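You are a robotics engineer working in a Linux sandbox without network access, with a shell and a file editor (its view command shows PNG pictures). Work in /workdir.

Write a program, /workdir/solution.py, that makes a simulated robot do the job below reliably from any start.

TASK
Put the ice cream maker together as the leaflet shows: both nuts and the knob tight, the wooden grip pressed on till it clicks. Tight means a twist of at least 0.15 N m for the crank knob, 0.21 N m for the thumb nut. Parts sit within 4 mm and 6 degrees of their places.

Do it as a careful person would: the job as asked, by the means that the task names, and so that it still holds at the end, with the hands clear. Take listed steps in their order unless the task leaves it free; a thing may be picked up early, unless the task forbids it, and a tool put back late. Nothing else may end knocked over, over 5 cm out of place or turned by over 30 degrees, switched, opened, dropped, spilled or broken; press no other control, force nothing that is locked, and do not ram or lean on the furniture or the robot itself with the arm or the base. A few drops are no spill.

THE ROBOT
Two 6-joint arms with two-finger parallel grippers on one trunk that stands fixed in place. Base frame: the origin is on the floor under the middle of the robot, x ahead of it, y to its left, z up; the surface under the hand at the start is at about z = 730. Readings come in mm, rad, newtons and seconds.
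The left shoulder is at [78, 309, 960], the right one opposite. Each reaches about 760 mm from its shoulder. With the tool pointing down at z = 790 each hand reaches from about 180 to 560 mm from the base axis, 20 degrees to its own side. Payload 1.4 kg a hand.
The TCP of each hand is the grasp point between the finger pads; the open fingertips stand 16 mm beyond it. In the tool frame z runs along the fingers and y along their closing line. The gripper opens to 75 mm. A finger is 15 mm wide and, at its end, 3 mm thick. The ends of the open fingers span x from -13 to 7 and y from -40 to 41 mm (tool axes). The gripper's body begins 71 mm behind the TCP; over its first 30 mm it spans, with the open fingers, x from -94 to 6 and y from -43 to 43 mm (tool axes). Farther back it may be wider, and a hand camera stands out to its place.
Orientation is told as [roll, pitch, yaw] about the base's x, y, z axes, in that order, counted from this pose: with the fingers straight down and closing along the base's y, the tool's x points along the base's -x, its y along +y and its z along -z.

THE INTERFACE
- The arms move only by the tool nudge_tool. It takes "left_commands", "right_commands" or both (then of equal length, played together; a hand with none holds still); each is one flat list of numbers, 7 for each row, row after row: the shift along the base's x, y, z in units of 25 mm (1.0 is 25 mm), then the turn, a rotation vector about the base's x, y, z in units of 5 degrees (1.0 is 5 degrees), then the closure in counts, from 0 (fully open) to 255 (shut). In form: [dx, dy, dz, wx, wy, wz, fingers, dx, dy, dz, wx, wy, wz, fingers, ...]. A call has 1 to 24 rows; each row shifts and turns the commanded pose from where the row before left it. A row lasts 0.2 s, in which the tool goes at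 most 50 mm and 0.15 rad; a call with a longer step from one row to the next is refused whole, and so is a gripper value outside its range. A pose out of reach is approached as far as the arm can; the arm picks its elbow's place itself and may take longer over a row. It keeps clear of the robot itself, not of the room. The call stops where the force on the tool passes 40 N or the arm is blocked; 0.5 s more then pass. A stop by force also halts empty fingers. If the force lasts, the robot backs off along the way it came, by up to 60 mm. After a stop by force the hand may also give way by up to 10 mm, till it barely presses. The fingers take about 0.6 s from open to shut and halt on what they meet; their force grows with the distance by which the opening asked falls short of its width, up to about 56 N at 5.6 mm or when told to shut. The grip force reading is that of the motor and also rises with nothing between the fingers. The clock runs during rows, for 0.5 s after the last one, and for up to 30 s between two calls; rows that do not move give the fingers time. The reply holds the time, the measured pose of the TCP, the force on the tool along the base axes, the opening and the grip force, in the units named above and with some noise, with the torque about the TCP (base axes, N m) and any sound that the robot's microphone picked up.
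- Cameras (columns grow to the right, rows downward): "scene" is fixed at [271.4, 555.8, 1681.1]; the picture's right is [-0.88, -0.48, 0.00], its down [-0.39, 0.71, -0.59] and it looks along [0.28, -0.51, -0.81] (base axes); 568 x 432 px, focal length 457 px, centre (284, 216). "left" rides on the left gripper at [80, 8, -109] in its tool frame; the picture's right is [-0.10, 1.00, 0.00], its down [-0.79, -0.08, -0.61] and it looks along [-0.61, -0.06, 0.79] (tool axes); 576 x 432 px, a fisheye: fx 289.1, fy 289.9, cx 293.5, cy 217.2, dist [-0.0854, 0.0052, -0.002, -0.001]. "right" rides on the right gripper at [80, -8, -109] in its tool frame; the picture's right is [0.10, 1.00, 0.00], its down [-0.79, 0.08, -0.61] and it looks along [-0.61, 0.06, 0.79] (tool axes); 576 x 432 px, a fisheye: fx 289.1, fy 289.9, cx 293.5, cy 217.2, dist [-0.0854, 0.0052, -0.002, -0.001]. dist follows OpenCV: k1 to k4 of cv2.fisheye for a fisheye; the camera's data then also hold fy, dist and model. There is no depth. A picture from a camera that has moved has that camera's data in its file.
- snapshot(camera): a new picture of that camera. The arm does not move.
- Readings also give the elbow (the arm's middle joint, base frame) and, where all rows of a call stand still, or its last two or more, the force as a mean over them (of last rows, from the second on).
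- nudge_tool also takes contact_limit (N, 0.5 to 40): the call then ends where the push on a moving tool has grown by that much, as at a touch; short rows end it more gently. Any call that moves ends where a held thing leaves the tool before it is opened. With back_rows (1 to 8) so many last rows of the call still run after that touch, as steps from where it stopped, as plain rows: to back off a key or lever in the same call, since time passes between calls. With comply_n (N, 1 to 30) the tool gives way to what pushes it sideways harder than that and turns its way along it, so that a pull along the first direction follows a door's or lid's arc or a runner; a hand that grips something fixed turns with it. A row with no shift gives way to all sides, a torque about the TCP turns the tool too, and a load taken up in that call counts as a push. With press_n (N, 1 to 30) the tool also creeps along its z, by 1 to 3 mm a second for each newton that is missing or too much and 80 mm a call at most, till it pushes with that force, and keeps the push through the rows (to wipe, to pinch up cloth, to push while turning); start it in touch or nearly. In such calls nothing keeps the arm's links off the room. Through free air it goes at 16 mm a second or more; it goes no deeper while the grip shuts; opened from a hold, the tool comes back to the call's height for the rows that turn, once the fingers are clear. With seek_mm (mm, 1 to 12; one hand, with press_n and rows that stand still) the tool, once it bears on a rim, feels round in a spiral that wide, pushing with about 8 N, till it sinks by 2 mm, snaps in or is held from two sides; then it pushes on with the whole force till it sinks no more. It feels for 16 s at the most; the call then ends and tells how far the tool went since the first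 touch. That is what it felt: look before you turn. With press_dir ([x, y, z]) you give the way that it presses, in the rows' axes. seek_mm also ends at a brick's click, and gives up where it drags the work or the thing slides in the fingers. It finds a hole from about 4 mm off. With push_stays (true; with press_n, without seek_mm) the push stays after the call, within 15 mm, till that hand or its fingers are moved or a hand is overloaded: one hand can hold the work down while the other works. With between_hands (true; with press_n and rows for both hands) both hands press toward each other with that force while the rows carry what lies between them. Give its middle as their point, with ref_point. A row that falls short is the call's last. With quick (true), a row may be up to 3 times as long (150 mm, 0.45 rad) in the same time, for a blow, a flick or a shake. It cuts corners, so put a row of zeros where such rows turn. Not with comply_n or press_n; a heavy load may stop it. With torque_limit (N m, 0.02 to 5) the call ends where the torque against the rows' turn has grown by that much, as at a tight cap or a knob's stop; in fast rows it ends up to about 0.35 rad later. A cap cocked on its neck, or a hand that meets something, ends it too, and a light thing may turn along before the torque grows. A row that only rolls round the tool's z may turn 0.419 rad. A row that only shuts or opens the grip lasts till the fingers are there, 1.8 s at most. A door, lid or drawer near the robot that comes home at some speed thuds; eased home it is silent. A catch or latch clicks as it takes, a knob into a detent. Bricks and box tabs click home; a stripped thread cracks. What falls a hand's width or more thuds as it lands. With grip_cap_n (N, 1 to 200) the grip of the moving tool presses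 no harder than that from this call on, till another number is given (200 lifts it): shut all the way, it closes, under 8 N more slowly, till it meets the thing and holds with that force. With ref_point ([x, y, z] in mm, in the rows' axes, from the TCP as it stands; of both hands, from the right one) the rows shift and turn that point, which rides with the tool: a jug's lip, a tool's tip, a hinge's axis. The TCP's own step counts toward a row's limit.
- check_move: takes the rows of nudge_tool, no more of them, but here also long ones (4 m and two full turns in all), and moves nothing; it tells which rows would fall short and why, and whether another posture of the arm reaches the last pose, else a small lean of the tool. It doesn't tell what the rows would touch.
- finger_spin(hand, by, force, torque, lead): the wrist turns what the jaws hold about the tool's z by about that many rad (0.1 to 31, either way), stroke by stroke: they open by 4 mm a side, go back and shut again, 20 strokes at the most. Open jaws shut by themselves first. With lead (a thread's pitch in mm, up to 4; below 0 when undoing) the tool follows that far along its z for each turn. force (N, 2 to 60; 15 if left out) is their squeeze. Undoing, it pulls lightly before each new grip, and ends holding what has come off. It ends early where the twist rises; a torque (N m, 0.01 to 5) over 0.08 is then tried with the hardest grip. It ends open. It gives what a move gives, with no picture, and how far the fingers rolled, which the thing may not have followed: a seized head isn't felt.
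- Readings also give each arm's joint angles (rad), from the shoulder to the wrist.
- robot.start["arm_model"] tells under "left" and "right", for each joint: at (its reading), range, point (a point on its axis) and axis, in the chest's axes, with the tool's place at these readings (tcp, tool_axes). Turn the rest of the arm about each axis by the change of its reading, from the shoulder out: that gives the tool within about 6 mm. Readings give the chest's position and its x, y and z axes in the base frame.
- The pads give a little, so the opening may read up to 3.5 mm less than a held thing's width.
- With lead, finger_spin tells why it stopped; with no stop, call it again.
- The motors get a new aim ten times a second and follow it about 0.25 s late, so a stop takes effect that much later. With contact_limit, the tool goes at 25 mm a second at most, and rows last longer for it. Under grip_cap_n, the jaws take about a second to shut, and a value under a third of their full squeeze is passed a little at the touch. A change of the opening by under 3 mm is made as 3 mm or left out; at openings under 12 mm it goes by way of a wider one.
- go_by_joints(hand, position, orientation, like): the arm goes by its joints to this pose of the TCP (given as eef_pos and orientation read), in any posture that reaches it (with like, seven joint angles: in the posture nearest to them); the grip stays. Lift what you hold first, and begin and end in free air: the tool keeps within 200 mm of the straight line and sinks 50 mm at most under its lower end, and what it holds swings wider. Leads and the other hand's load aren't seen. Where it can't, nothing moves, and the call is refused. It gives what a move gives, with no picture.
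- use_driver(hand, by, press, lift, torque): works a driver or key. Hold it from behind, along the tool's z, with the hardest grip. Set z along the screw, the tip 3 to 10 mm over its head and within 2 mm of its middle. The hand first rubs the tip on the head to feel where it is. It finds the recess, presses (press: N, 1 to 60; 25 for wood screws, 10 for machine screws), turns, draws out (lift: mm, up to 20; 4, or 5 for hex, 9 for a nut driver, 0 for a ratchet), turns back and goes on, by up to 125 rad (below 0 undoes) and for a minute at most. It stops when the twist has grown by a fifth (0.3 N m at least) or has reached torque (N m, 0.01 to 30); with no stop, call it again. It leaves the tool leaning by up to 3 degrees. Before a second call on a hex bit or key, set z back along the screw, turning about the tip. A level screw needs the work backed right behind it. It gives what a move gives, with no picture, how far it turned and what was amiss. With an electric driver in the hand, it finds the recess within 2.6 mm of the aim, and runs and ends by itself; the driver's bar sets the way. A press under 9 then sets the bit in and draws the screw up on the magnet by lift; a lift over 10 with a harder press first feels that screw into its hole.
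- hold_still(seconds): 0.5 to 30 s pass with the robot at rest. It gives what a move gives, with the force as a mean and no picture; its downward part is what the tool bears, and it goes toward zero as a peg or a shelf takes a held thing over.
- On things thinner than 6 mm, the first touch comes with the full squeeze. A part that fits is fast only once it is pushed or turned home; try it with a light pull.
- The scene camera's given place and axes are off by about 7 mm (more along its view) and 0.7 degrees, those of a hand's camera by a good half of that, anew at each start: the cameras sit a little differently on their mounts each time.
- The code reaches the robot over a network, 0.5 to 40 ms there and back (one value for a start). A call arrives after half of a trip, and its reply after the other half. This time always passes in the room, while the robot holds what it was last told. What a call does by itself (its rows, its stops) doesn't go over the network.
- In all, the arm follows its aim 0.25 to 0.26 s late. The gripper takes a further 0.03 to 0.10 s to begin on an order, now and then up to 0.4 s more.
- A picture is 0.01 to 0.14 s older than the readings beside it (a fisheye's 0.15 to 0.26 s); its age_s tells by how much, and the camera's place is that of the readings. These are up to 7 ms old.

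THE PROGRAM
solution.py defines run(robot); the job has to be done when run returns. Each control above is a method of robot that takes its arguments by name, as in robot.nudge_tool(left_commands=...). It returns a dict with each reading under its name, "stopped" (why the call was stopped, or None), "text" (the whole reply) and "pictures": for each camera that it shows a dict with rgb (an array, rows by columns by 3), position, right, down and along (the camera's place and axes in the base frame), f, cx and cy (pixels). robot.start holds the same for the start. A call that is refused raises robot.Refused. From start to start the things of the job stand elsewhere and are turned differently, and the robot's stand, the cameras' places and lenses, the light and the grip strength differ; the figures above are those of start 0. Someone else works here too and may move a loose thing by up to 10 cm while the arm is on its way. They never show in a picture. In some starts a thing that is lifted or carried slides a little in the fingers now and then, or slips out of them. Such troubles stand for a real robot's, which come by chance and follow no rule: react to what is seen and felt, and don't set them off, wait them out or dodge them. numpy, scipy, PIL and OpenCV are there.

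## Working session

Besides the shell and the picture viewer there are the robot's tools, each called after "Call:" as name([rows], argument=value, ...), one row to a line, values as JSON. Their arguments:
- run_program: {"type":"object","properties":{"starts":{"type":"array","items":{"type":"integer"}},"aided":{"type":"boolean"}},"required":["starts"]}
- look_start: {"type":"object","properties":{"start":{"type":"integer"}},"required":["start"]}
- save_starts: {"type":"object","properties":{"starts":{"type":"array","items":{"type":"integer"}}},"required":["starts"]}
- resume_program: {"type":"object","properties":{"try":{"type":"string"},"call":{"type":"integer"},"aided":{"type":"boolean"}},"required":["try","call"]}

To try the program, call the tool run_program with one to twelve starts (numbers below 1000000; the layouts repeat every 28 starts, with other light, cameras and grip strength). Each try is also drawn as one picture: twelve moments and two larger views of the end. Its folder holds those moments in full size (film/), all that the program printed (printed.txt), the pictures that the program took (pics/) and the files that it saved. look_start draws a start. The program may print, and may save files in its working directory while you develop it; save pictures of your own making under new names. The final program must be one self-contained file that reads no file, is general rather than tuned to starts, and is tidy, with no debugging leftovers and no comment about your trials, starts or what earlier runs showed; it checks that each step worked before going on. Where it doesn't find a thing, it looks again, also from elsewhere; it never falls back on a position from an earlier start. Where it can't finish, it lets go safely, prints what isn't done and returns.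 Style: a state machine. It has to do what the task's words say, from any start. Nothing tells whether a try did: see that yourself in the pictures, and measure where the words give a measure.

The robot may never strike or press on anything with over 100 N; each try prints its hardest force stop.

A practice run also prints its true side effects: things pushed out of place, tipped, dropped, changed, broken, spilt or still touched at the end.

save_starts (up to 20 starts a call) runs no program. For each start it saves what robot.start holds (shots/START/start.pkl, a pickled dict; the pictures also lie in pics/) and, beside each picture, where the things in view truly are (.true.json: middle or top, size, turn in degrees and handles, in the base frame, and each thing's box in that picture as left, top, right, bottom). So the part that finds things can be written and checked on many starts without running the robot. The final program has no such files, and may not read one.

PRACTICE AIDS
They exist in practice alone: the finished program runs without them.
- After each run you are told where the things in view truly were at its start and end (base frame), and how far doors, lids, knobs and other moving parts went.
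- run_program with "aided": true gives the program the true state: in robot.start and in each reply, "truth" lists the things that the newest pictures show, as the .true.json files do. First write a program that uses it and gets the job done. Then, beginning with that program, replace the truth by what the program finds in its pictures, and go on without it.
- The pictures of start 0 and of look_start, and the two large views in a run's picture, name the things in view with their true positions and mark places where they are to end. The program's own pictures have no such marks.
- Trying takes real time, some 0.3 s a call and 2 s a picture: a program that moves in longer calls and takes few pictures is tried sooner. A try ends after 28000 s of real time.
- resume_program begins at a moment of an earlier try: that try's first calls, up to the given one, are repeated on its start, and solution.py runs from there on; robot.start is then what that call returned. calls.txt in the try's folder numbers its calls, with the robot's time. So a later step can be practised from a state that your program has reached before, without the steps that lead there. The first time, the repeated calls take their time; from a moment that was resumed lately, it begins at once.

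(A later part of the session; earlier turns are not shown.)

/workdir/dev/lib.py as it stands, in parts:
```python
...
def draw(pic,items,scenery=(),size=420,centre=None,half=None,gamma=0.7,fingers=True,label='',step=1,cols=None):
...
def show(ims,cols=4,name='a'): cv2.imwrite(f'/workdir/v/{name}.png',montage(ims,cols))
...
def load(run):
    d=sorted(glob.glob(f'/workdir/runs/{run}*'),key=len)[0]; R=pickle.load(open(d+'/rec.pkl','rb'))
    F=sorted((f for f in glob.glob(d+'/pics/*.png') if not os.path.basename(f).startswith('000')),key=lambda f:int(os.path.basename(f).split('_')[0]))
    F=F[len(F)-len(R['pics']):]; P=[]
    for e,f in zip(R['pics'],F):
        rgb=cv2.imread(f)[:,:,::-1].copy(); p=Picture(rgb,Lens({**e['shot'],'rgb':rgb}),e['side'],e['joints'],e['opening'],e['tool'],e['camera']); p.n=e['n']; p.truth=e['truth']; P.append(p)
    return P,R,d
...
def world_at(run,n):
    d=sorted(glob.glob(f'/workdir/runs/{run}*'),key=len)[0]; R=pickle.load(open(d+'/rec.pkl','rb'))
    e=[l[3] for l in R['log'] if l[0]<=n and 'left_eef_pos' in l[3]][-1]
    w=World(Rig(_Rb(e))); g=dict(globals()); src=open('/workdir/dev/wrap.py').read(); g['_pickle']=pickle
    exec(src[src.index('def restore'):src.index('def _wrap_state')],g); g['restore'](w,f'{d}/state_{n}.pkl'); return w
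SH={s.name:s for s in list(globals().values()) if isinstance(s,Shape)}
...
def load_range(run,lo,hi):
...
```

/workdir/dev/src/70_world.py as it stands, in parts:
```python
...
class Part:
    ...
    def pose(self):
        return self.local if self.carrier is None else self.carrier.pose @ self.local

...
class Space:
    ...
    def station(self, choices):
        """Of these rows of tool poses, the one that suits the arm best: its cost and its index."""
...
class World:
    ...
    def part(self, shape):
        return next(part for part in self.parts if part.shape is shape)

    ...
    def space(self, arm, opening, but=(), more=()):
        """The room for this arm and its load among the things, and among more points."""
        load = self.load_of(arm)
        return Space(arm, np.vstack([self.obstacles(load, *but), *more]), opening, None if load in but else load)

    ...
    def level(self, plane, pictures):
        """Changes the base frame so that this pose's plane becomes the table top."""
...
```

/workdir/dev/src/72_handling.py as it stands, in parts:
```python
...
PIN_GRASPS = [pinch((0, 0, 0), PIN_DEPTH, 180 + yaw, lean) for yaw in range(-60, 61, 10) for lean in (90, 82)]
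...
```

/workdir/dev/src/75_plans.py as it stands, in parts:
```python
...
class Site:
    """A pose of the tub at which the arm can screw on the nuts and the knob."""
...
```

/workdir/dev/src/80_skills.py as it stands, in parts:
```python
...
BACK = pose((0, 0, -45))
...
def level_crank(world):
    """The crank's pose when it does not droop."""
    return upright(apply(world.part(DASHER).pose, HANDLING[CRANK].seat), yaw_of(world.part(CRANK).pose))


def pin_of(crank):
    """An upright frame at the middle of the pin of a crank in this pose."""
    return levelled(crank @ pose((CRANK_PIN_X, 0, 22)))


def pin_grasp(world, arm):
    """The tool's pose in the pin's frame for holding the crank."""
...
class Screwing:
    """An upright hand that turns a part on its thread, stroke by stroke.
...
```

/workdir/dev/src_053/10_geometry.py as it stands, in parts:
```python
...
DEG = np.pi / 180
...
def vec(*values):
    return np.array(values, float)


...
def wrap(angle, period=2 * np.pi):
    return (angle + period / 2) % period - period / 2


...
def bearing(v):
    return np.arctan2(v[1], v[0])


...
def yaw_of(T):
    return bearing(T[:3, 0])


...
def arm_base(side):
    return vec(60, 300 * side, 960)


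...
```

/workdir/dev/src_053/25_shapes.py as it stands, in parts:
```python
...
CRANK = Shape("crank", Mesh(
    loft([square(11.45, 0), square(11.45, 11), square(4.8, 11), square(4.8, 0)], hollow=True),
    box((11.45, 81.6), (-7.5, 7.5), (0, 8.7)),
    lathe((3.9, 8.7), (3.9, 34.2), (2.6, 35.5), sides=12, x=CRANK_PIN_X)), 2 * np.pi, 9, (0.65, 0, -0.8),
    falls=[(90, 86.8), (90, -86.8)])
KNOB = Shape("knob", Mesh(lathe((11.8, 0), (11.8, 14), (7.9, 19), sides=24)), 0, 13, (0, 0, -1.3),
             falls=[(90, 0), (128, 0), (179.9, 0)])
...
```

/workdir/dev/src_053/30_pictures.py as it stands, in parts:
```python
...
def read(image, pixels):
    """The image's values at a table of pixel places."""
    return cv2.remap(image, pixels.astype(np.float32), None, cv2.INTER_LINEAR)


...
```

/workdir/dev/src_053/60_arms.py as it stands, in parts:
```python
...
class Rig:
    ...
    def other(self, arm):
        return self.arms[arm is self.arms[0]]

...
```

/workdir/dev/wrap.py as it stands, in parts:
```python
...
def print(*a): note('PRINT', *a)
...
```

```bash
cd /workdir && awk '/FETCH knob/{f=1} f' runs/054_start35/notes.txt | grep -v " roll " | head -50 | cut -c1-220; grep -n "PRINT" runs/054_start36/notes.txt
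```

```text
[928 1665s] FETCH knob right lean 0 [ 430. -299.] -> [340. -40.]
[931 1670s]   see knob 0.57/88 [-0.   0.  -0.1] [-0.  0.  0.] 
[939 1682s]   see knob 0.71/72 [0.4 0.1 0.1] [-0.2  0.5  0.1] 
[940 1684s] PUT_DOWN
[943 1689s]   see knob 0.69/72 [ 0.2  0.  -0.2] [ 0.1 -0.1  0. ] 
[950 1699s]  lower from 6.6 to -1.3 (-2.0) in 3 [0.9 1.1] [ 0.2 -0.2 -0.1]
[957 1709s]   see knob 0.49/86 0.50/86 [3.1 1.1 0.8] [-0.  0. -0.] 
[958 1710s] PLAN
[959 1715s] FETCH knob left lean 0 [344. -38.] -> [363. 165.]
[962 1723s]   see knob 0.61/87 [ 2.2 -1.6 -1.7] [-0.  -0.1  0. ] 
[970 1735s]   see knob 0.62/77 [-0.3  0.4 -0.7] [-0.   0.5  0.1] 
[971 1737s] INSERT
[974 1744s]   see knob 0.49/79 0.50/79 [-0.1 -0.1  0.1] [ 0.1 -0.1  0. ] 
[974 1744s]   see tub 0.47/199 0.50/197 [ 2.8  0.8 -0.3] [ 0.3 -0.6  0.1] 
[977 1748s]   see knob 0.51/79 0.52/80 [-0.1 -0.1  0.2] [-0.1 -0.1  0. ] 
[977 1748s]   see tub 0.48/193 0.48/193 [ 0.9 -0.1  0.1] [-0.3 -0.3 -0.2] 
[984 1758s]  lower from 15.1 to 9.4 (8.6) in 3 [-0.  -0.3] [ 0.1 -0.2 -0.2]
[987 1761s]   see knob 0.54/79 0.55/80 [-0.  -0.1  0.1] [-0.  -0.1 -0. ] 
[987 1761s]   see tub 0.48/192 0.49/193 [ 1.2 -1.3  0. ] [ 0.1 -0.4  0. ] 
[994 1771s]  lower from 14.4 to 10.5 (8.2) in 3 [ 0.4 -0.2] [ 0.  -0.1  0.1]
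[997 1774s]   see knob 0.51/79 0.53/77 [-0.1 -0.   0.1] [-0.1  0.1  0. ] 
[997 1774s]   see tub 0.46/195 0.48/191 [ 1.5  1.1 -0.4] [ 0.1 -0.5  0.2] 
[1003 1782s]  lower from 15.0 to 11.2 (8.2) in 2 [-1.1 -0.6] [ 0.  -0.3 -0.4]
[1006 1785s]   see knob 0.58/79 [ 0.  -0.1  0.1] [-0.1 -0.1 -0. ] 
[1006 1785s]   see tub 0.48/188 0.49/186 [ 1.5 -0.2  0.2] [-0.1 -0.4 -0.1] 
[1009 1790s]  lower from 14.3 to 7.5 (8.2) in 2 [-1.2 -0.1] [-0.1  0.1 -0. ]
[1012 1796s]   see tub 0.42/131 0.39/132 [-2.6  4.1  1.6] [-0.2 -0.  -0. ] 
[1012 1796s]   see crank 0.49/120 0.52/117 [ 0.6  0.6 -4.2] [ 2.7 -2.5  2.6] 
[1018 1807s]   at insert:2543 insert:2158 start:2321 steady:2317 steady_crank:2264 close_on:1982
[1018 1807s] PRINT Setback: the fingers have not closed on the crank's pin.
[1018 1807s] RECOVER
[1029 1823s] PLAN
[1029 1823s] LOCATE
[1031 1824s]   see tub 0.54/192 0.55/191 [ 3.1 -4.6 -1.2] [-0.3 -0.4  0. ] 
[1031 1824s]   see crank 0.37/227 0.40/172 [0.1 0.1 2.6] [ -1.    4.2 -12.3] 
[1032 1826s] CHECK
[1034 1827s]   see tub 0.56/199 [ 1.6 -0.9 -0. ] [-0.2 -0.5 -0. ] 
[1034 1827s]   see crank 0.38/173 0.39/176 [-0.  -0.1  1.4] [ 0.9 -2.4 -0.3] 
[1035 1830s] PLAN
[1035 1830s]    truth crank [-26.1  26.2 214. ] yaw -222.00 tilt 10
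[1035 1830s]    truth crank knob [  0.5   1.3 236.5] yaw 74.00 tilt 0
[1035 1830s] LOCATE
[1037 1831s]   see tub 0.53/229 0.53/229 [ 1.1 -0.6  0. ] [-0.2 -0.4  0.1] 
[1037 1831s]   see knob 0.44/89 0.49/89 [-0.6  3.1  1.5] [-0.9 -0.6  0. ] 
[1038 1833s] SCREW
[1041 1839s]   see tub 0.42/146 0.42/147 [-0.7  3.5  1.1] [-0.1  0.2  0.2] 
[1041 1839s]   see crank 0.53/134 0.57/135 [ 0.2  0.4 -0.5] [ 1.2 -2.6 -1.5] 
[1051 1855s]   see tub 0.50/247 0.50/248 [ 1.4 -4.8 -0.8] [-0.4 -0.4 -0.4] 
[1051 1855s]   see knob 0.37/90 0.50/92 [-0.2  0.8  0. ] [ 2.4 -4.9  0.1] 
[1058 1864s]   see tub 0.45/213 0.46/209 [ 2.3 -2.4  0.2] [-0.3 -0.5 -0.1] 
366:[1108 2017s] PRINT Setback: the right arm did not get through (out of reach).
```

```bash
cd /workdir && cat > dev/q1.py <<'E'
exec(open('dev/lib.py').read())
run='054_start35'
P=load_range(run,1004,1085)
ims=[]
for p in P:
    print(p.n,p.side,[(t['name'],t['centre'],t['yaw'],t.get('tilt')) for t in p.truth if t['name'] in('crank','crank knob')])
    F={f[0]:f[2] for f in p.e['fits']}
    if len(ims)<8: ims.append(draw(p,[(SH[a].mesh,T) for a,T in F.items() if a in('crank','knob')],label=str(p.n),size=400,centre=vec(288,170),half=150,step=2))
show(ims,4)
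R=pickle.load(open(f'runs/{run}/rec.pkl','rb'))
for n,name,kw,e in R['log']:
    if 1009<=n<=1075 and 'left_eef_pos' in e and name!='hold_still':
        h='left' if 'left_commands' in kw else 'right'
        print(n,h[0],len(kw[h+'_commands'])//7,e[h+'_eef_pos'],np.round(np.array(e[h+'_orientation'])/DEG),e[h+'_gripper_width'],e[h+'_ft_force'],e.get('heard',''),e['stopped'] or '')
E
python3 dev/q1.py; awk '/^\[1058 /{f=1} f' runs/054_start35/notes.txt | head -22 | cut -c1-200
```

```text
1006 1 [('crank', [340.0, 146.0, 962.0], -147.0, 10), ('crank knob', [370.0, 163.0, 982.0], 143.0, 1)]
1012 -1 [('crank', [340.0, 146.0, 962.0], -147.0, 10), ('crank knob', [371.0, 166.0, 976.0], 143.0, 0)]
1031 1 [('crank', [336.0, 152.0, 962.0], -158.0, 10), ('crank knob', [370.0, 165.0, 976.0], 138.0, 0)]
1034 1 [('crank', [336.0, 152.0, 962.0], -158.0, 10), ('crank knob', [370.0, 165.0, 976.0], 138.0, 0)]
1037 1 [('crank', [336.0, 152.0, 962.0], -158.0, 10), ('crank knob', [370.0, 165.0, 976.0], 138.0, 0)]
1041 -1 [('crank', [336.0, 152.0, 962.0], -158.0, 10), ('crank knob', [370.0, 165.0, 976.0], 138.0, 0)]
1051 1 [('crank', [336.0, 151.0, 968.0], -157.0, 9), ('crank knob', [369.0, 165.0, 977.0], 139.0, 6)]
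1058 1 [('crank', [336.0, 151.0, 968.0], -157.0, 9), ('crank knob', [370.0, 165.0, 978.0], 139.0, 6)]
1072 1 [('crank', [337.0, 151.0, 963.0], -156.0, 9), ('crank knob', [-97.0, -415.0, 12.0], 78.0, 90)]
1076 1 [('crank', [337.0, 151.0, 963.0], -156.0, 9), ('crank knob', [-97.0, -415.0, 12.0], 78.0, 90)]
1080 -1 [('crank', [337.0, 151.0, 963.0], -156.0, 9), ('crank knob', [-97.0, -415.0, 12.0], 78.0, 90)]
1084 -1 [('crank', [337.0, 151.0, 963.0], -156.0, 9), ('crank knob', [-97.0, -415.0, 12.0], 78.0, 90)]
1009 l 3 [370.1, 162.6, 983.5] [ 0.  1. 50.] 23.1 [0.0, -0.1, 5.0]  
1010 r 22 [321.1, 77.7, 983.0] [-17. -83. 108.] 75.0 [0.9, -0.3, 1.2]  
1013 r 7 [314.1, 123.7, 966.0] [-17. -83. 111.] 35.9 [-1.1, -2.9, 1.2]  
1014 r 3 [314.3, 124.0, 966.5] [-17. -83. 111.] 35.9 [1.0, -0.1, -1.5]  
1015 r 3 [313.7, 125.1, 966.6] [-18. -83. 112.] 35.9 [0.1, -1.9, -0.5]  
1016 r 3 [313.5, 125.2, 966.7] [-19. -83. 113.] 35.9 [1.4, -1.8, -0.6]  
1017 r 2 [313.4, 126.0, 969.4] [-22. -83. 115.] 0.0 [1.5, -0.3, 0.0]  
1018 l 3 [369.7, 162.6, 983.8] [-0.  1. 50.] 23.1 [0.1, -1.0, 0.2]  
1019 l 3 [369.6, 162.6, 983.7] [-0.  1. 50.] 23.1 [0.2, 0.3, 0.3]  
1020 l 3 [367.4, 162.5, 985.1] [ 1.  1. 50.] 23.1 [-0.6, 0.5, -2.0]  
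1021 l 3 [368.1, 162.0, 985.1] [ 1.  1. 50.] 23.1 [0.3, -0.3, 0.8]  
1022 l 2 [368.0, 162.0, 985.0] [ 1.  1. 50.] 41.2 [1.6, 0.6, 0.7]  
1023 l 6 [368.5, 160.6, 1027.7] [-5. -0. 50.] 41.2 [0.1, -0.8, -1.3]  
1024 l 2 [369.1, 160.5, 1028.5] [-6. -0. 50.] 75.0 [0.6, 0.7, -0.2]  
1025 r 4 [316.0, 126.3, 971.4] [-29. -83. 122.] 0.0 [-1.3, -1.4, 0.3]  
1026 r 3 [319.3, 126.5, 973.8] [-34. -83. 127.] 0.0 [0.4, 1.2, 0.1]  
1027 r 2 [320.0, 126.3, 973.6] [-34. -83. 128.] 27.9 [-0.5, -0.9, 0.2]  
1028 r 7 [331.4, 82.6, 978.5] [-42. -83. 136.] 27.9 [2.0, 1.6, -0.6]  
1029 r 2 [330.2, 81.4, 976.2] [-37. -83. 131.] 74.3 [0.8, 0.5, -0.6]  
1039 r 16 [265.9, 103.2, 978.5] [-10. -83.  42.] 74.3 [-0.5, -1.9, -0.2]  
1042 r 7 [299.0, 138.3, 968.2] [ -9. -83.  39.] 36.3 [-1.6, -2.0, 0.9]  
1043 r 4 [297.4, 139.7, 971.7] [ -1. -83.  31.] 36.3 [0.2, 0.6, -0.7]  
1044 r 3 [296.8, 139.2, 972.1] [  3. -83.  27.] 36.3 [0.4, 2.2, -1.0]  
1045 r 3 [296.6, 138.6, 971.5] [  3. -83.  27.] 36.3 [0.1, 0.6, 0.1]  
1046 r 2 [296.9, 137.9, 971.7] [  4. -83.  25.] 7.3 [0.7, 1.8, 0.2]  
1047 r 4 [296.9, 138.1, 974.3] [ -3. -82.  33.] 7.3 [-0.4, 0.6, -2.1]  
1048 r 3 [296.9, 138.2, 977.7] [  0. -82.  30.] 7.3 [0.6, -0.2, -1.2]  
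1049 l 9 [372.5, 165.1, 1030.6] [-3.  3. 95.] 75.0 [2.8, -1.1, 2.5]  
1052 l 6 [368.8, 165.0, 1008.2] [ 1.  1. 95.] 39.9 [-1.6, 0.7, -0.4]  
1053 l 5 [371.3, 163.4, 991.3] [ 0.  1. 95.] 39.9 [3.2, -1.1, 1.1]  
1054 l 3 [371.7, 163.3, 991.3] [ 0.  1. 95.] 39.9 [1.6, 0.2, -0.4]  
1055 l 2 [371.6, 163.3, 991.2] [ 0.  1. 95.] 39.9 [0.5, 0.0, 0.6]  
1056 l 3 [368.5, 164.2, 987.6] [ 1.  1. 95.] 39.9 [0.9, 0.7, -1.2]  
1059 l 3 [369.8, 162.4, 989.8] [ 1.  1. 95.] 39.9 [-1.5, 0.5, -1.5]  
1060 l 2 [369.9, 162.1, 989.9] [ 0.  1. 95.] 0.0 [-0.6, 1.0, 0.3] thud, thud, thud 
1061 l 3 [369.9, 162.1, 990.0] [ 0.  1. 95.] 0.0 [-0.7, 0.9, 0.4]  
1062 l 3 [370.0, 162.1, 990.0] [ 0.  1. 95.] 0.0 [-0.9, 0.3, -0.6]  
1063 l 2 [369.9, 161.9, 990.0] [ 0.  1. 95.] 18.1 [-0.2, 0.1, 0.5]  
1064 l 6 [369.9, 162.1, 1034.3] [-3.  3. 95.] 18.1 [1.2, 0.1, 0.8]  
1065 l 2 [369.7, 161.9, 1034.7] [-3.  3. 95.] 74.8 [0.2, -0.5, -0.7]  
1066 r 4 [300.0, 137.2, 978.1] [ -5. -82.  35.] 7.3 [-2.7, -1.7, -1.1]  
1067 r 3 [301.3, 137.1, 977.2] [-11. -82.  42.] 7.3 [-2.2, -1.8, 1.0]  
1068 r 2 [302.1, 136.5, 977.1] [-12. -82.  42.] 35.3 [-0.3, -0.6, 0.0]  
1069 r 7 [270.3, 112.7, 982.7] [-19. -82.  50.] 35.3 [0.7, 1.8, -0.6]  
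1070 r 2 [269.5, 112.3, 982.8] [-20. -82.  50.] 75.0 [1.4, 0.1, -0.5]  
1073 r 22 [242.7, -455.8, 1052.8] [ -3. -27. -37.] 75.0 [-1.3, 0.1, -2.8]  
1074 l 19 [322.2, 181.0, 1047.7] [ -1. -40. -20.] 74.8 [0.1, -0.4, -0.3]  
[1058 1864s]   see tub 0.45/213 0.46/209 [ 2.3 -2.4  0.2] [-0.3 -0.5 -0.1] 
[1060 1867s]   TEXT heard: thud, thud, thud
[1060 1867s]   at screw:2558 run_down:2355 regrip:2334 close_on:1982
[1060 1867s] PRINT Setback: the fingers have not closed on the knob.
[1060 1867s] RECOVER
[1070 1882s] PLAN
[1070 1882s] LOCATE
[1072 1884s]   see tub 0.48/250 0.50/245 [ 1.   0.8 -0.2] [-0.1 -0.5  0.1] 
[1072 1884s]   see knob 0.11/88 0.24/89 [ 0.2 -8.2 -2.5] [2.5 0.4 0.2] NONE
[1076 1896s]   see tub 0.41/173 0.40/182 [-0.1 -0.9  0.3] [-0.2 -0.1 -0.1] 
[1076 1896s]   see knob 0.09/62 0.14/55 [ 2.   7.8 -8.2] [-1.  -1.4 -0.1] NONE
[1080 1905s]   see tub 0.46/143 0.49/142 [-1.2  4.   0.7] [-0.1  0.   0. ] 
[1080 1905s]   see knob 0.37/58 0.41/57 [ 3.2 -1.7 -1. ] [0.4 0.5 0. ] 
[1081 1907s] SCREW
[1084 1912s]   see tub 0.42/146 0.44/142 [0.4 0.  0.1] [0.1 0.2 0.4] 
[1084 1912s]   see crank 0.45/147 0.47/152 [-0.5  0.2  1.2] [ 2.2 -7.7  2.2] 
[1094 1928s]   see tub 0.54/254 0.54/243 [ 1.  -5.  -1.5] [-0.2 -0.4 -0.6] 
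[1094 1928s]   see knob 0.21/90 0.26/94 [-3.  -7.   1.1] [-5.6 -3.7 -0.5] NONE
[1100 1937s]   roll 120 at 120 h 7.1 Tz 0.00 [0.9 0.7 0.7] w 39.70 
[1102 1938s]   see tub 0.47/213 0.48/213 [ 3.3 -0.2  0.3] [-0.3 -0.6  0.3] 
[1104 1942s]   at screw:2558 run_down:2355 regrip:2334 close_on:1982
[1104 1942s] PRINT Setback: the fingers have not closed on the knob.
```

View /workdir/v/a.png

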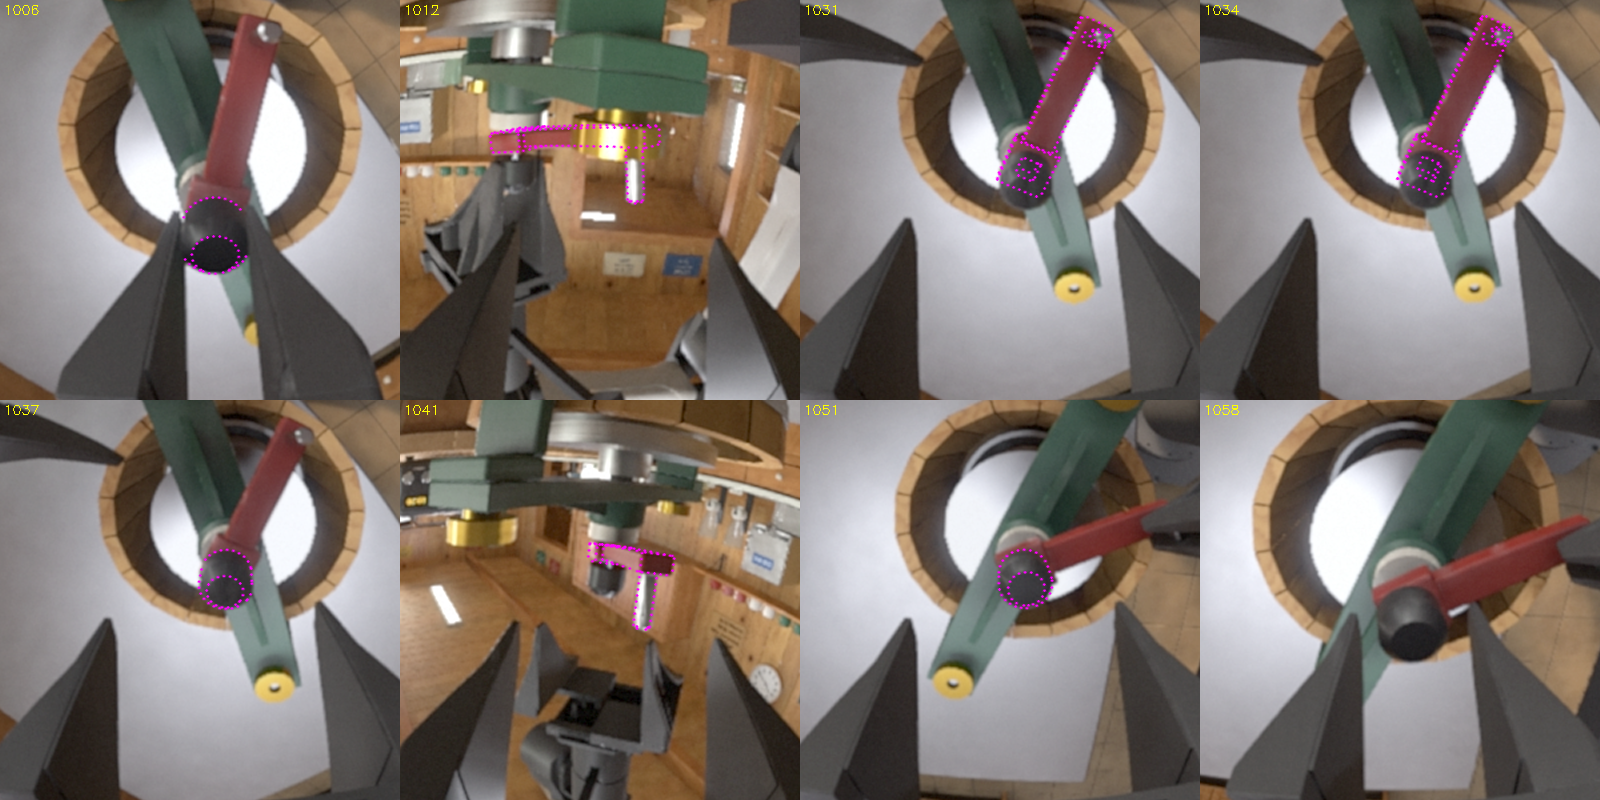

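```bash
cd /workdir && cat > dev/q6.py <<'E'
exec(open('dev/lib.py').read())
import re
def at_knob(run):
    L=open(f'runs/{run}/notes.txt').read().split('\n')
    ns=[int(l[1:].split()[0]) for i,l in enumerate(L) if l.endswith('INSERT') and 'knob' in [x for x in L[:i] if 'FETCH' in x][-1]]
    if not ns: return None
    w=world_at(run,ns[0]); S=pickle.load(open(f'runs/{run}/state_{ns[0]}.pkl','rb'))
    return w,Site(w.rig.arms[S['site'][0]=='right'],*S['site'][1:])
if __name__=='__main__':
  for run in sys.argv[1:]:
    r=at_knob(run)
    if not r: continue
    w,site=r; arm=w.rig.other(site.arm); crank=w.part(CRANK); pin,level=pin_of(crank.pose),pin_of(level_crank(w))
    ALL=list(PIN_GRASPS); chosen=pin_grasp(w,arm); out=[]
    print(run,'crank off by %.0f'%(wrap(yaw_of(crank.pose)-bearing(arm_base(arm.side)-crank.pose[:3,3]))/DEG),end=' ')
    for k,g in enumerate(ALL):
        cost,i=w.space(arm,36,but=[crank,w.part(KNOB)]).station([[pin@g@BACK,pin@g,level@g]])
        if i is None: continue
        PIN_GRASPS[:]=[g]
        try: s=Screwing(w,site,w.part(KNOB),w.part(KNOB).pose); a=(s.first-s.last)/DEG
        except Setback: a=0
        out.append(f"{'*' if g is chosen else ''}{-60+k//2*10}{'ab'[k%2]}:{cost:.1f}/{a:.0f}")
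    PIN_GRASPS[:]=ALL; print(*out,flush=True)
E
python3 dev/q6.py 054_start29 054_start35 054_start28 054_start30 054_start32 054_start33 054_start36 053_start10 044_start14 2>&1 | cut -c1-420
```

```text
054_start29 crank off by -42 -10b:0.1/88 0b:0.0/88 10b:0.0/88 20a:0.6/88 20b:0.0/88 30a:0.0/88 30b:0.0/88 40a:0.0/88 40b:0.0/88 50a:0.0/88 *50b:0.0/0 60a:0.0/88 60b:0.0/0
054_start35 crank off by -24 -40b:1.6/212 -30a:3.4/232 -30b:0.5/208 -20a:2.2/240 -20b:0.0/204 -10a:2.2/240 -10b:0.0/196 0a:2.4/240 0b:0.0/192 10a:1.5/240 10b:0.3/184 20b:0.8/168 30b:0.9/160 40b:0.6/148 50a:0.7/148 50b:0.1/112 60a:0.0/132 *60b:0.0/84
054_start28 crank off by 24 -60a:0.0/196 -60b:0.0/72 -50a:0.0/196 -50b:0.0/88 -40a:0.0/196 -40b:0.0/180 -30a:0.0/196 -30b:0.0/180 -20a:0.0/240 *-20b:0.0/176 -10a:0.0/240 -10b:0.0/164 0a:0.0/240 0b:0.0/160 10a:0.0/240 10b:0.0/152 20a:0.0/240 20b:0.0/136 30a:0.1/148 30b:0.1/128
054_start30 crank off by -25 -30a:2.3/240 -30b:0.1/220 -20a:1.6/240 -20b:0.0/216 -10a:0.6/240 -10b:0.0/208 0a:0.0/240 0b:0.0/204 10a:0.0/240 10b:0.0/196 20a:0.0/240 20b:0.0/180 30a:0.0/192 *30b:0.0/172 40a:0.0/168 40b:0.0/160 50a:0.0/160 50b:0.0/112 60a:0.0/148 60b:0.0/84
054_start32 crank off by -44 -10b:0.5/208 0a:1.7/240 0b:0.1/204 10a:1.8/240 10b:0.0/196 20a:2.1/240 *20b:0.0/180 30a:3.0/192 30b:0.4/172 40b:1.0/164 50b:1.2/116 60b:1.0/84
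054_start33 crank off by 22 -60a:0.0/192 -60b:0.0/76 -50a:0.0/192 -50b:0.0/88 -40a:0.0/196 -40b:0.0/176 -30a:0.0/196 -30b:0.0/176 -20a:0.0/240 *-20b:0.0/172 -10a:0.0/240 -10b:0.0/164 0a:0.0/240 0b:0.0/156 10a:0.0/240 10b:0.0/152 20a:0.0/240 20b:0.0/132 30a:0.1/144 30b:0.0/124 40b:0.9/116
054_start36 crank off by 38 -60b:1.1/76 -30b:1.3/140 -20a:1.4/240 -20b:0.4/136 -10a:0.2/240 -10b:0.0/128 *0a:0.0/240 0b:0.0/120 10a:0.6/240 10b:0.2/116 20b:1.4/96
053_start10 crank off by -11 -50b:0.7/96 -40a:2.5/224 -40b:0.0/208 -30a:1.3/228 -30b:0.0/208 -20a:0.2/240 -20b:0.0/204 -10a:0.0/240 -10b:0.0/196 0a:0.0/240 0b:0.0/188 10a:0.0/240 10b:0.0/184 *20a:0.0/240 20b:0.0/164 30a:0.0/176 30b:0.0/156 40a:0.0/156 40b:0.0/148 50a:0.1/144 50b:0.0/116 60a:0.3/132 60b:0.0/84
044_start14 crank off by 22 -60a:0.9/128 *-60b:0.0/80 -50b:0.6/108 -10b:1.4/172 0a:3.6/240 0b:0.4/184 10b:0.0/192 20b:0.0/200 30b:0.2/204 40b:1.0/208
```

```bash
cd /workdir && cat > dev/q7.py <<'E'
import pickle,glob,re,numpy as np
for d in sorted(glob.glob('runs/05[0234]_*')):
    try: L=open(d+'/notes.txt').read().split('\n'); R={l[0]:l for l in pickle.load(open(d+'/rec.pkl','rb'))['log']}
    except Exception: continue
    state=None; out=[]; prev=''
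    for i,l in enumerate(L):
        m=re.match(r'\[(\d+) \d+s\] ?(.*)',l)
        if not m: continue
        if re.match(r'[A-Z_]{4,}',m[2]) and not m[2].startswith('PRINT'): state=m[2].split()[0]
        if state=='INSERT' and m[2].strip().startswith('roll') and not prev.startswith('roll'):
            n=int(m[1]); a,b=R[n],R.get(n+1); h='left' if 'left_commands' in a[2] else 'right'
            if b: out.append('%.1f/%.0fN%s'%(b[3][h+'_eef_pos'][2]-a[3][h+'_eef_pos'][2],b[3][h+'_ft_force'][2],'L' if 'roll' in L[i+1] else ''))
        prev=m[2].strip()
    print(d[5:],*out)
E
python3 dev/q7.py
```

```text
050_start12 0.8/-8N 0.2/-9N 1.1/-2N
050_start13 0.9/-7N 0.7/-7N 0.7/-5N
050_start15 0.7/-7N 0.7/-8N
050_start16 0.3/-6N 0.7/-8N
050_start17 0.4/-9N 0.9/-9N 2.4/-5N
050_start18 0.9/-7N 0.8/-8N 0.6/-3N
052_start20 0.8/-9N 0.7/-8N 2.7/-4N
052_start21 0.7/-9N 0.9/-5N 0.6/-5N
052_start23 0.8/-8N 0.5/-5N 2.3/-4N
052_start24 0.5/-8N 0.3/-6N 1.0/-3N
052_start26 8.5/-1NL
052_start27 0.8/-8N 0.7/-8N 0.7/-5N
053_start10 0.8/-9N 0.7/-9N 1.6/-6N
053_start22 0.4/-6N 0.7/-8N 0.7/-4N
053_start25 1.1/-9N 0.4/-8N 1.5/-3N
053_start26 0.5/-7N 0.4/-9N 0.7/-3N
053_start6 0.6/-9N 0.6/-9N 2.5/-5N
053_start8 0.6/-10N 0.7/-8N
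054_start28 0.4/-7N 0.6/-8N 0.9/-3N
054_start29 1.0/-7N 0.8/-8N
054_start30 0.6/-5N 8.0/-1NL 0.9/-6N 0.6/-4N
054_start31
054_start32 0.8/-9N 1.0/-8N 1.0/-2N
054_start33 0.5/-8N 0.6/-10N 0.5/-4N
054_start35 0.6/-8N 0.9/-8N
054_start36 0.5/-6N 0.5/-9N 0.3/-4N
054_start37
054_start38 0.6/-8N 0.5/-8N 1.2/-5N
054_start42
054_start49
```

```bash
cd /workdir && sed -n 355,385p runs/054_start36/notes.txt | cut -c1-330; grep -n "def tool_axes" -A6 dev/src/10_geometry.py
```

```text
[1089 1980s] INSERT
[1093 1993s]   see wooden grip 0.77/114 [-0.1  0.1  0.3] [ 0.5  0.3 -0. ] 
[1093 1993s]   see tub 0.54/90 0.55/92 [-0.2  0.6  1. ] [-0.  -0.1 -0.4] 
[1093 1993s]   see crank 0.48/76 0.47/73 [ 0.1 -0.1 -0.1] [-0.8  1.  -2.4] 
[1099 2002s]   see wooden grip 0.74/115 [ 0.2 -0.1  0.2] [ 0.1 -0.1  0. ] 
[1099 2002s]   see tub 0.64/100 [ 0.6 -0.3 -0.7] [ 0.  -0.  -0.2] 
[1099 2002s]   see crank 0.57/113 [-0.2 -0.  -0.2] [ 0.1 -0.3  0.1] 
[1105 2012s]  lower from 17.4 to 0.3 (2.0) in 2 [-0.2 -0.4] [ 1.1  0.  -0.2]
[1107 2015s]   TEXT right hand out of reach, approached as far as the arm can: row 1 (row 1: joint 6 at its end (1 is at the shoulder); short by 0.0 mm and 0.07 rad)
[1108 2017s]   TEXT right hand out of reach, approached as far as the arm can: row 2 (row 2: joint 6 at its end (1 is at the shoulder); short by 6.0 mm and 0.035 rad)
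[1108 2017s]   at insert:2551 let_go:1995 rise:1974 settle:1037 glide:1023 send:990
[1108 2017s] PRINT Setback: the right arm did not get through (out of reach).
[1108 2017s] RECOVER
[1114 2025s] PLAN
[1114 2025s] LOCATE
[1116 2027s]   see tub 0.50/167 0.50/167 [ 0.8 -0.3 -0.5] [-0.1  0.   0.1] 
[1116 2027s]   see crank 0.53/108 0.57/98 [-0.1 -0.1 -0.1] [ 0.7 -0.4 -2.3] 
[1116 2027s]   see wooden grip 0.61/120 [-0.2 -0.6  0.1] [ 0.1 -0.1 -1. ] 
[1117 2029s] PRESS
[1121 2039s]   see tub 0.60/196 [-2.6 -1.1  0.6] [0.1 0.4 0.2] 
[1121 2039s]   see crank 0.78/127 [ 0.8 -0.4  0.5] [ 0.3 -0.8 -0.2] 
[1121 2039s]   see wooden grip 0.66/97 [-0.5 -0.1 -0. ] [0.4 0.2 0.1] 
[1127 2050s]  lower from 3.8 to 2.8 (-1.0) in 2 [-0.4 -0.5] [-0.6 -0.6  0.2]
[1130 2054s]   TEXT heard: snap
[1133 2060s] CHECK
[1135 2061s]   see tub 0.64/186 [-0.7  0.9 -0. ] [0.2 0.3 0.1] 
[1135 2061s]   see crank 0.80/123 [ 0.1  0.3 -0.1] [-0.  -0.6  0.5] 
[1135 2061s]   see wooden grip 0.68/97 [-0.  -0.1  1.2] [ 0.4  0.2 -0.2] 
[1136 2063s] PLAN
[1136 2063s]    truth wooden grip [-70.  -20.8 229. ] yaw -133.00 tilt 0
[1136 2063s] FINISH
154:def tool_axes(yaw, lean=0.0):
155-    """Fingers that point down and lean towards yaw, closing across it."""
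156-    return rot_z(yaw) @ rot_y(-lean) @ FINGERS_DOWN
157-
158-
159-# -------------------------------------------------------------- kinematics
160-
```

```bash
cd /workdir && for r in 054_start35 054_start36 054_start30; do python3 - $r <<'E'
import sys,re
L=open(f'/workdir/runs/{sys.argv[1]}/notes.txt').read().split('\n'); segs=[]; cur=None; f=''
for l in L:
    if 'FETCH' in l: f=l
    if re.match(r'\[\d+ \d+s\] [A-Z_]{4}',l) and 'PRINT' not in l:
        if cur and sum('lower' in x for x in cur)>=4+('nut' in cur[0] or 'knob' in cur[0]): segs.append(cur)
        cur=[f] if l.endswith('INSERT') else None
    elif cur is not None: cur.append(l)
for s in segs:
    print(sys.argv[1],s[0]); 
    for x in s[1:]:
        if 'lower' in x or 'roll' in x: print('   ',re.sub(r'\s+',' ',x)[:120])
E
done
```

```text
054_start35 [296 433s] FETCH top frame right lean 40 [ 569. -201.] -> [362. 159.]
    [319 473s] lower from 62.3 to 41.5 (0.0) in 4 [-1.5 -2. ] [ 0.1 -0.3 0.1]
    [328 486s] lower from 44.4 to 42.1 (0.0) in 2 [-0.4 -0.3] [ 0.5 -0.4 0. ]
    [337 498s] lower from 45.8 to 41.6 (0.0) in 2 [-1.4 -0.2] [ 0.5 -0.3 0.1]
    [346 511s] lower from 47.2 to 41.6 (0.0) in 2 [-1.7 -0.8] [ 0.2 -0.2 0.2]
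    [357 529s] lower from 50.1 to 22.1 (0.0) in 4 [-2.1 -1.5] [-1.2 0.5 -0. ]
    [365 541s] lower from 26.6 to 17.6 (0.0) in 3 [-2.8 1.5] [ 0.5 -0.3 0.2]
    [374 555s] lower from 24.4 to 16.2 (0.0) in 2 [1.4 0.2] [ 0.3 -0.2 -0. ]
    [384 571s] lower from 20.8 to -0.6 (0.0) in 4 [ 0.2 -1.6] [-0.1 -0.1 0. ]
054_start36 [549 960s] FETCH thumb nut left lean 0 [380. -40.] -> [306.  46.]
    [576 1006s] lower from 14.3 to 7.3 (8.6) in 2 [ 2.2 -1.4] [-0.2 -0.2 0.1]
    [585 1018s] lower from 14.0 to 12.7 (8.2) in 2 [-0.1 1. ] [-0.1 -0.1 0.1]
    [595 1031s] lower from 13.4 to 9.4 (8.2) in 3 [-0.8 0.6] [ 0.2 0.1 -0. ]
    [603 1044s] lower from 14.4 to 12.1 (8.2) in 2 [1.3 1.3] [-0.1 -0. 0.2]
    [612 1056s] lower from 14.1 to 11.6 (8.2) in 2 [-0.3 0.8] [-0.2 -0.4 0. ]
    [622 1070s] lower from 14.9 to 10.4 (8.2) in 3 [-1.1 0.8] [ 0.1 0.2 -0.1]
    [629 1079s] lower from 14.4 to 10.7 (8.2) in 2 [ 0.2 -0.3] [-0. -0.3 -0.1]
    [638 1091s] lower from 15.1 to 8.0 (8.2) in 2 [ 0.7 -0.7] [-0.2 -0.2 -0.1]
    [640 1100s] roll -69 at -69 h 8.2 Tz 0.05 [-0.2 -1. -0.1] w 26.30 
054_start36 [831 1484s] FETCH crank left lean 20 [378. -40.] -> [353. 145.]
    [856 1528s] lower from 25.2 to 13.8 (0.0) in 3 [-0.5 1.5] [-0.2 -0.6 0.1]
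    [866 1543s] lower from 18.9 to 13.2 (0.0) in 3 [-0.7 0.5] [-0.2 -0.9 0.2]
    [874 1554s] lower from 18.4 to 12.9 (0.0) in 3 [ 1.2 -0.1] [-0.2 -0.7 0.1]
    [884 1568s] lower from 18.5 to 1.9 (0.0) in 4 [-0.4 -0.2] [-0.1 -0.3 -0.2]
054_start30 [571 1000s] FETCH thumb nut left lean 0 [340. -80.] -> [374. 123.]
    [596 1046s] lower from 14.4 to 8.4 (8.6) in 2 [-1.2 -0.2] [ 0.1 0.1 -0.1]
    [604 1056s] lower from 14.6 to 9.3 (8.2) in 3 [ 0.4 -0.3] [-0.3 0.1 0.1]
    [606 1065s] roll -65 at -64 h 8.2 Tz 0.02 [ 0.4 -0. 0.9] w 26.50 
    [609 1073s] roll 115 at 115 h 8.2 Tz -0.01 [-0. 1. -0.5] w 26.50 
    [618 1086s] lower from 14.3 to 11.0 (8.2) in 2 [-1.1 -0.1] [-0. -0.1 -0. ]
    [627 1098s] lower from 14.0 to 9.9 (8.2) in 3 [1.1 0.8] [ 0.1 -0.5 0.1]
    [637 1112s] lower from 14.6 to 9.0 (8.2) in 3 [2.2 0.1] [-0.2 -0.5 0.2]
    [639 1121s] roll -65 at -64 h 8.2 Tz 0.02 [-0.2 -0.5 -0.2] w 26.20 
```

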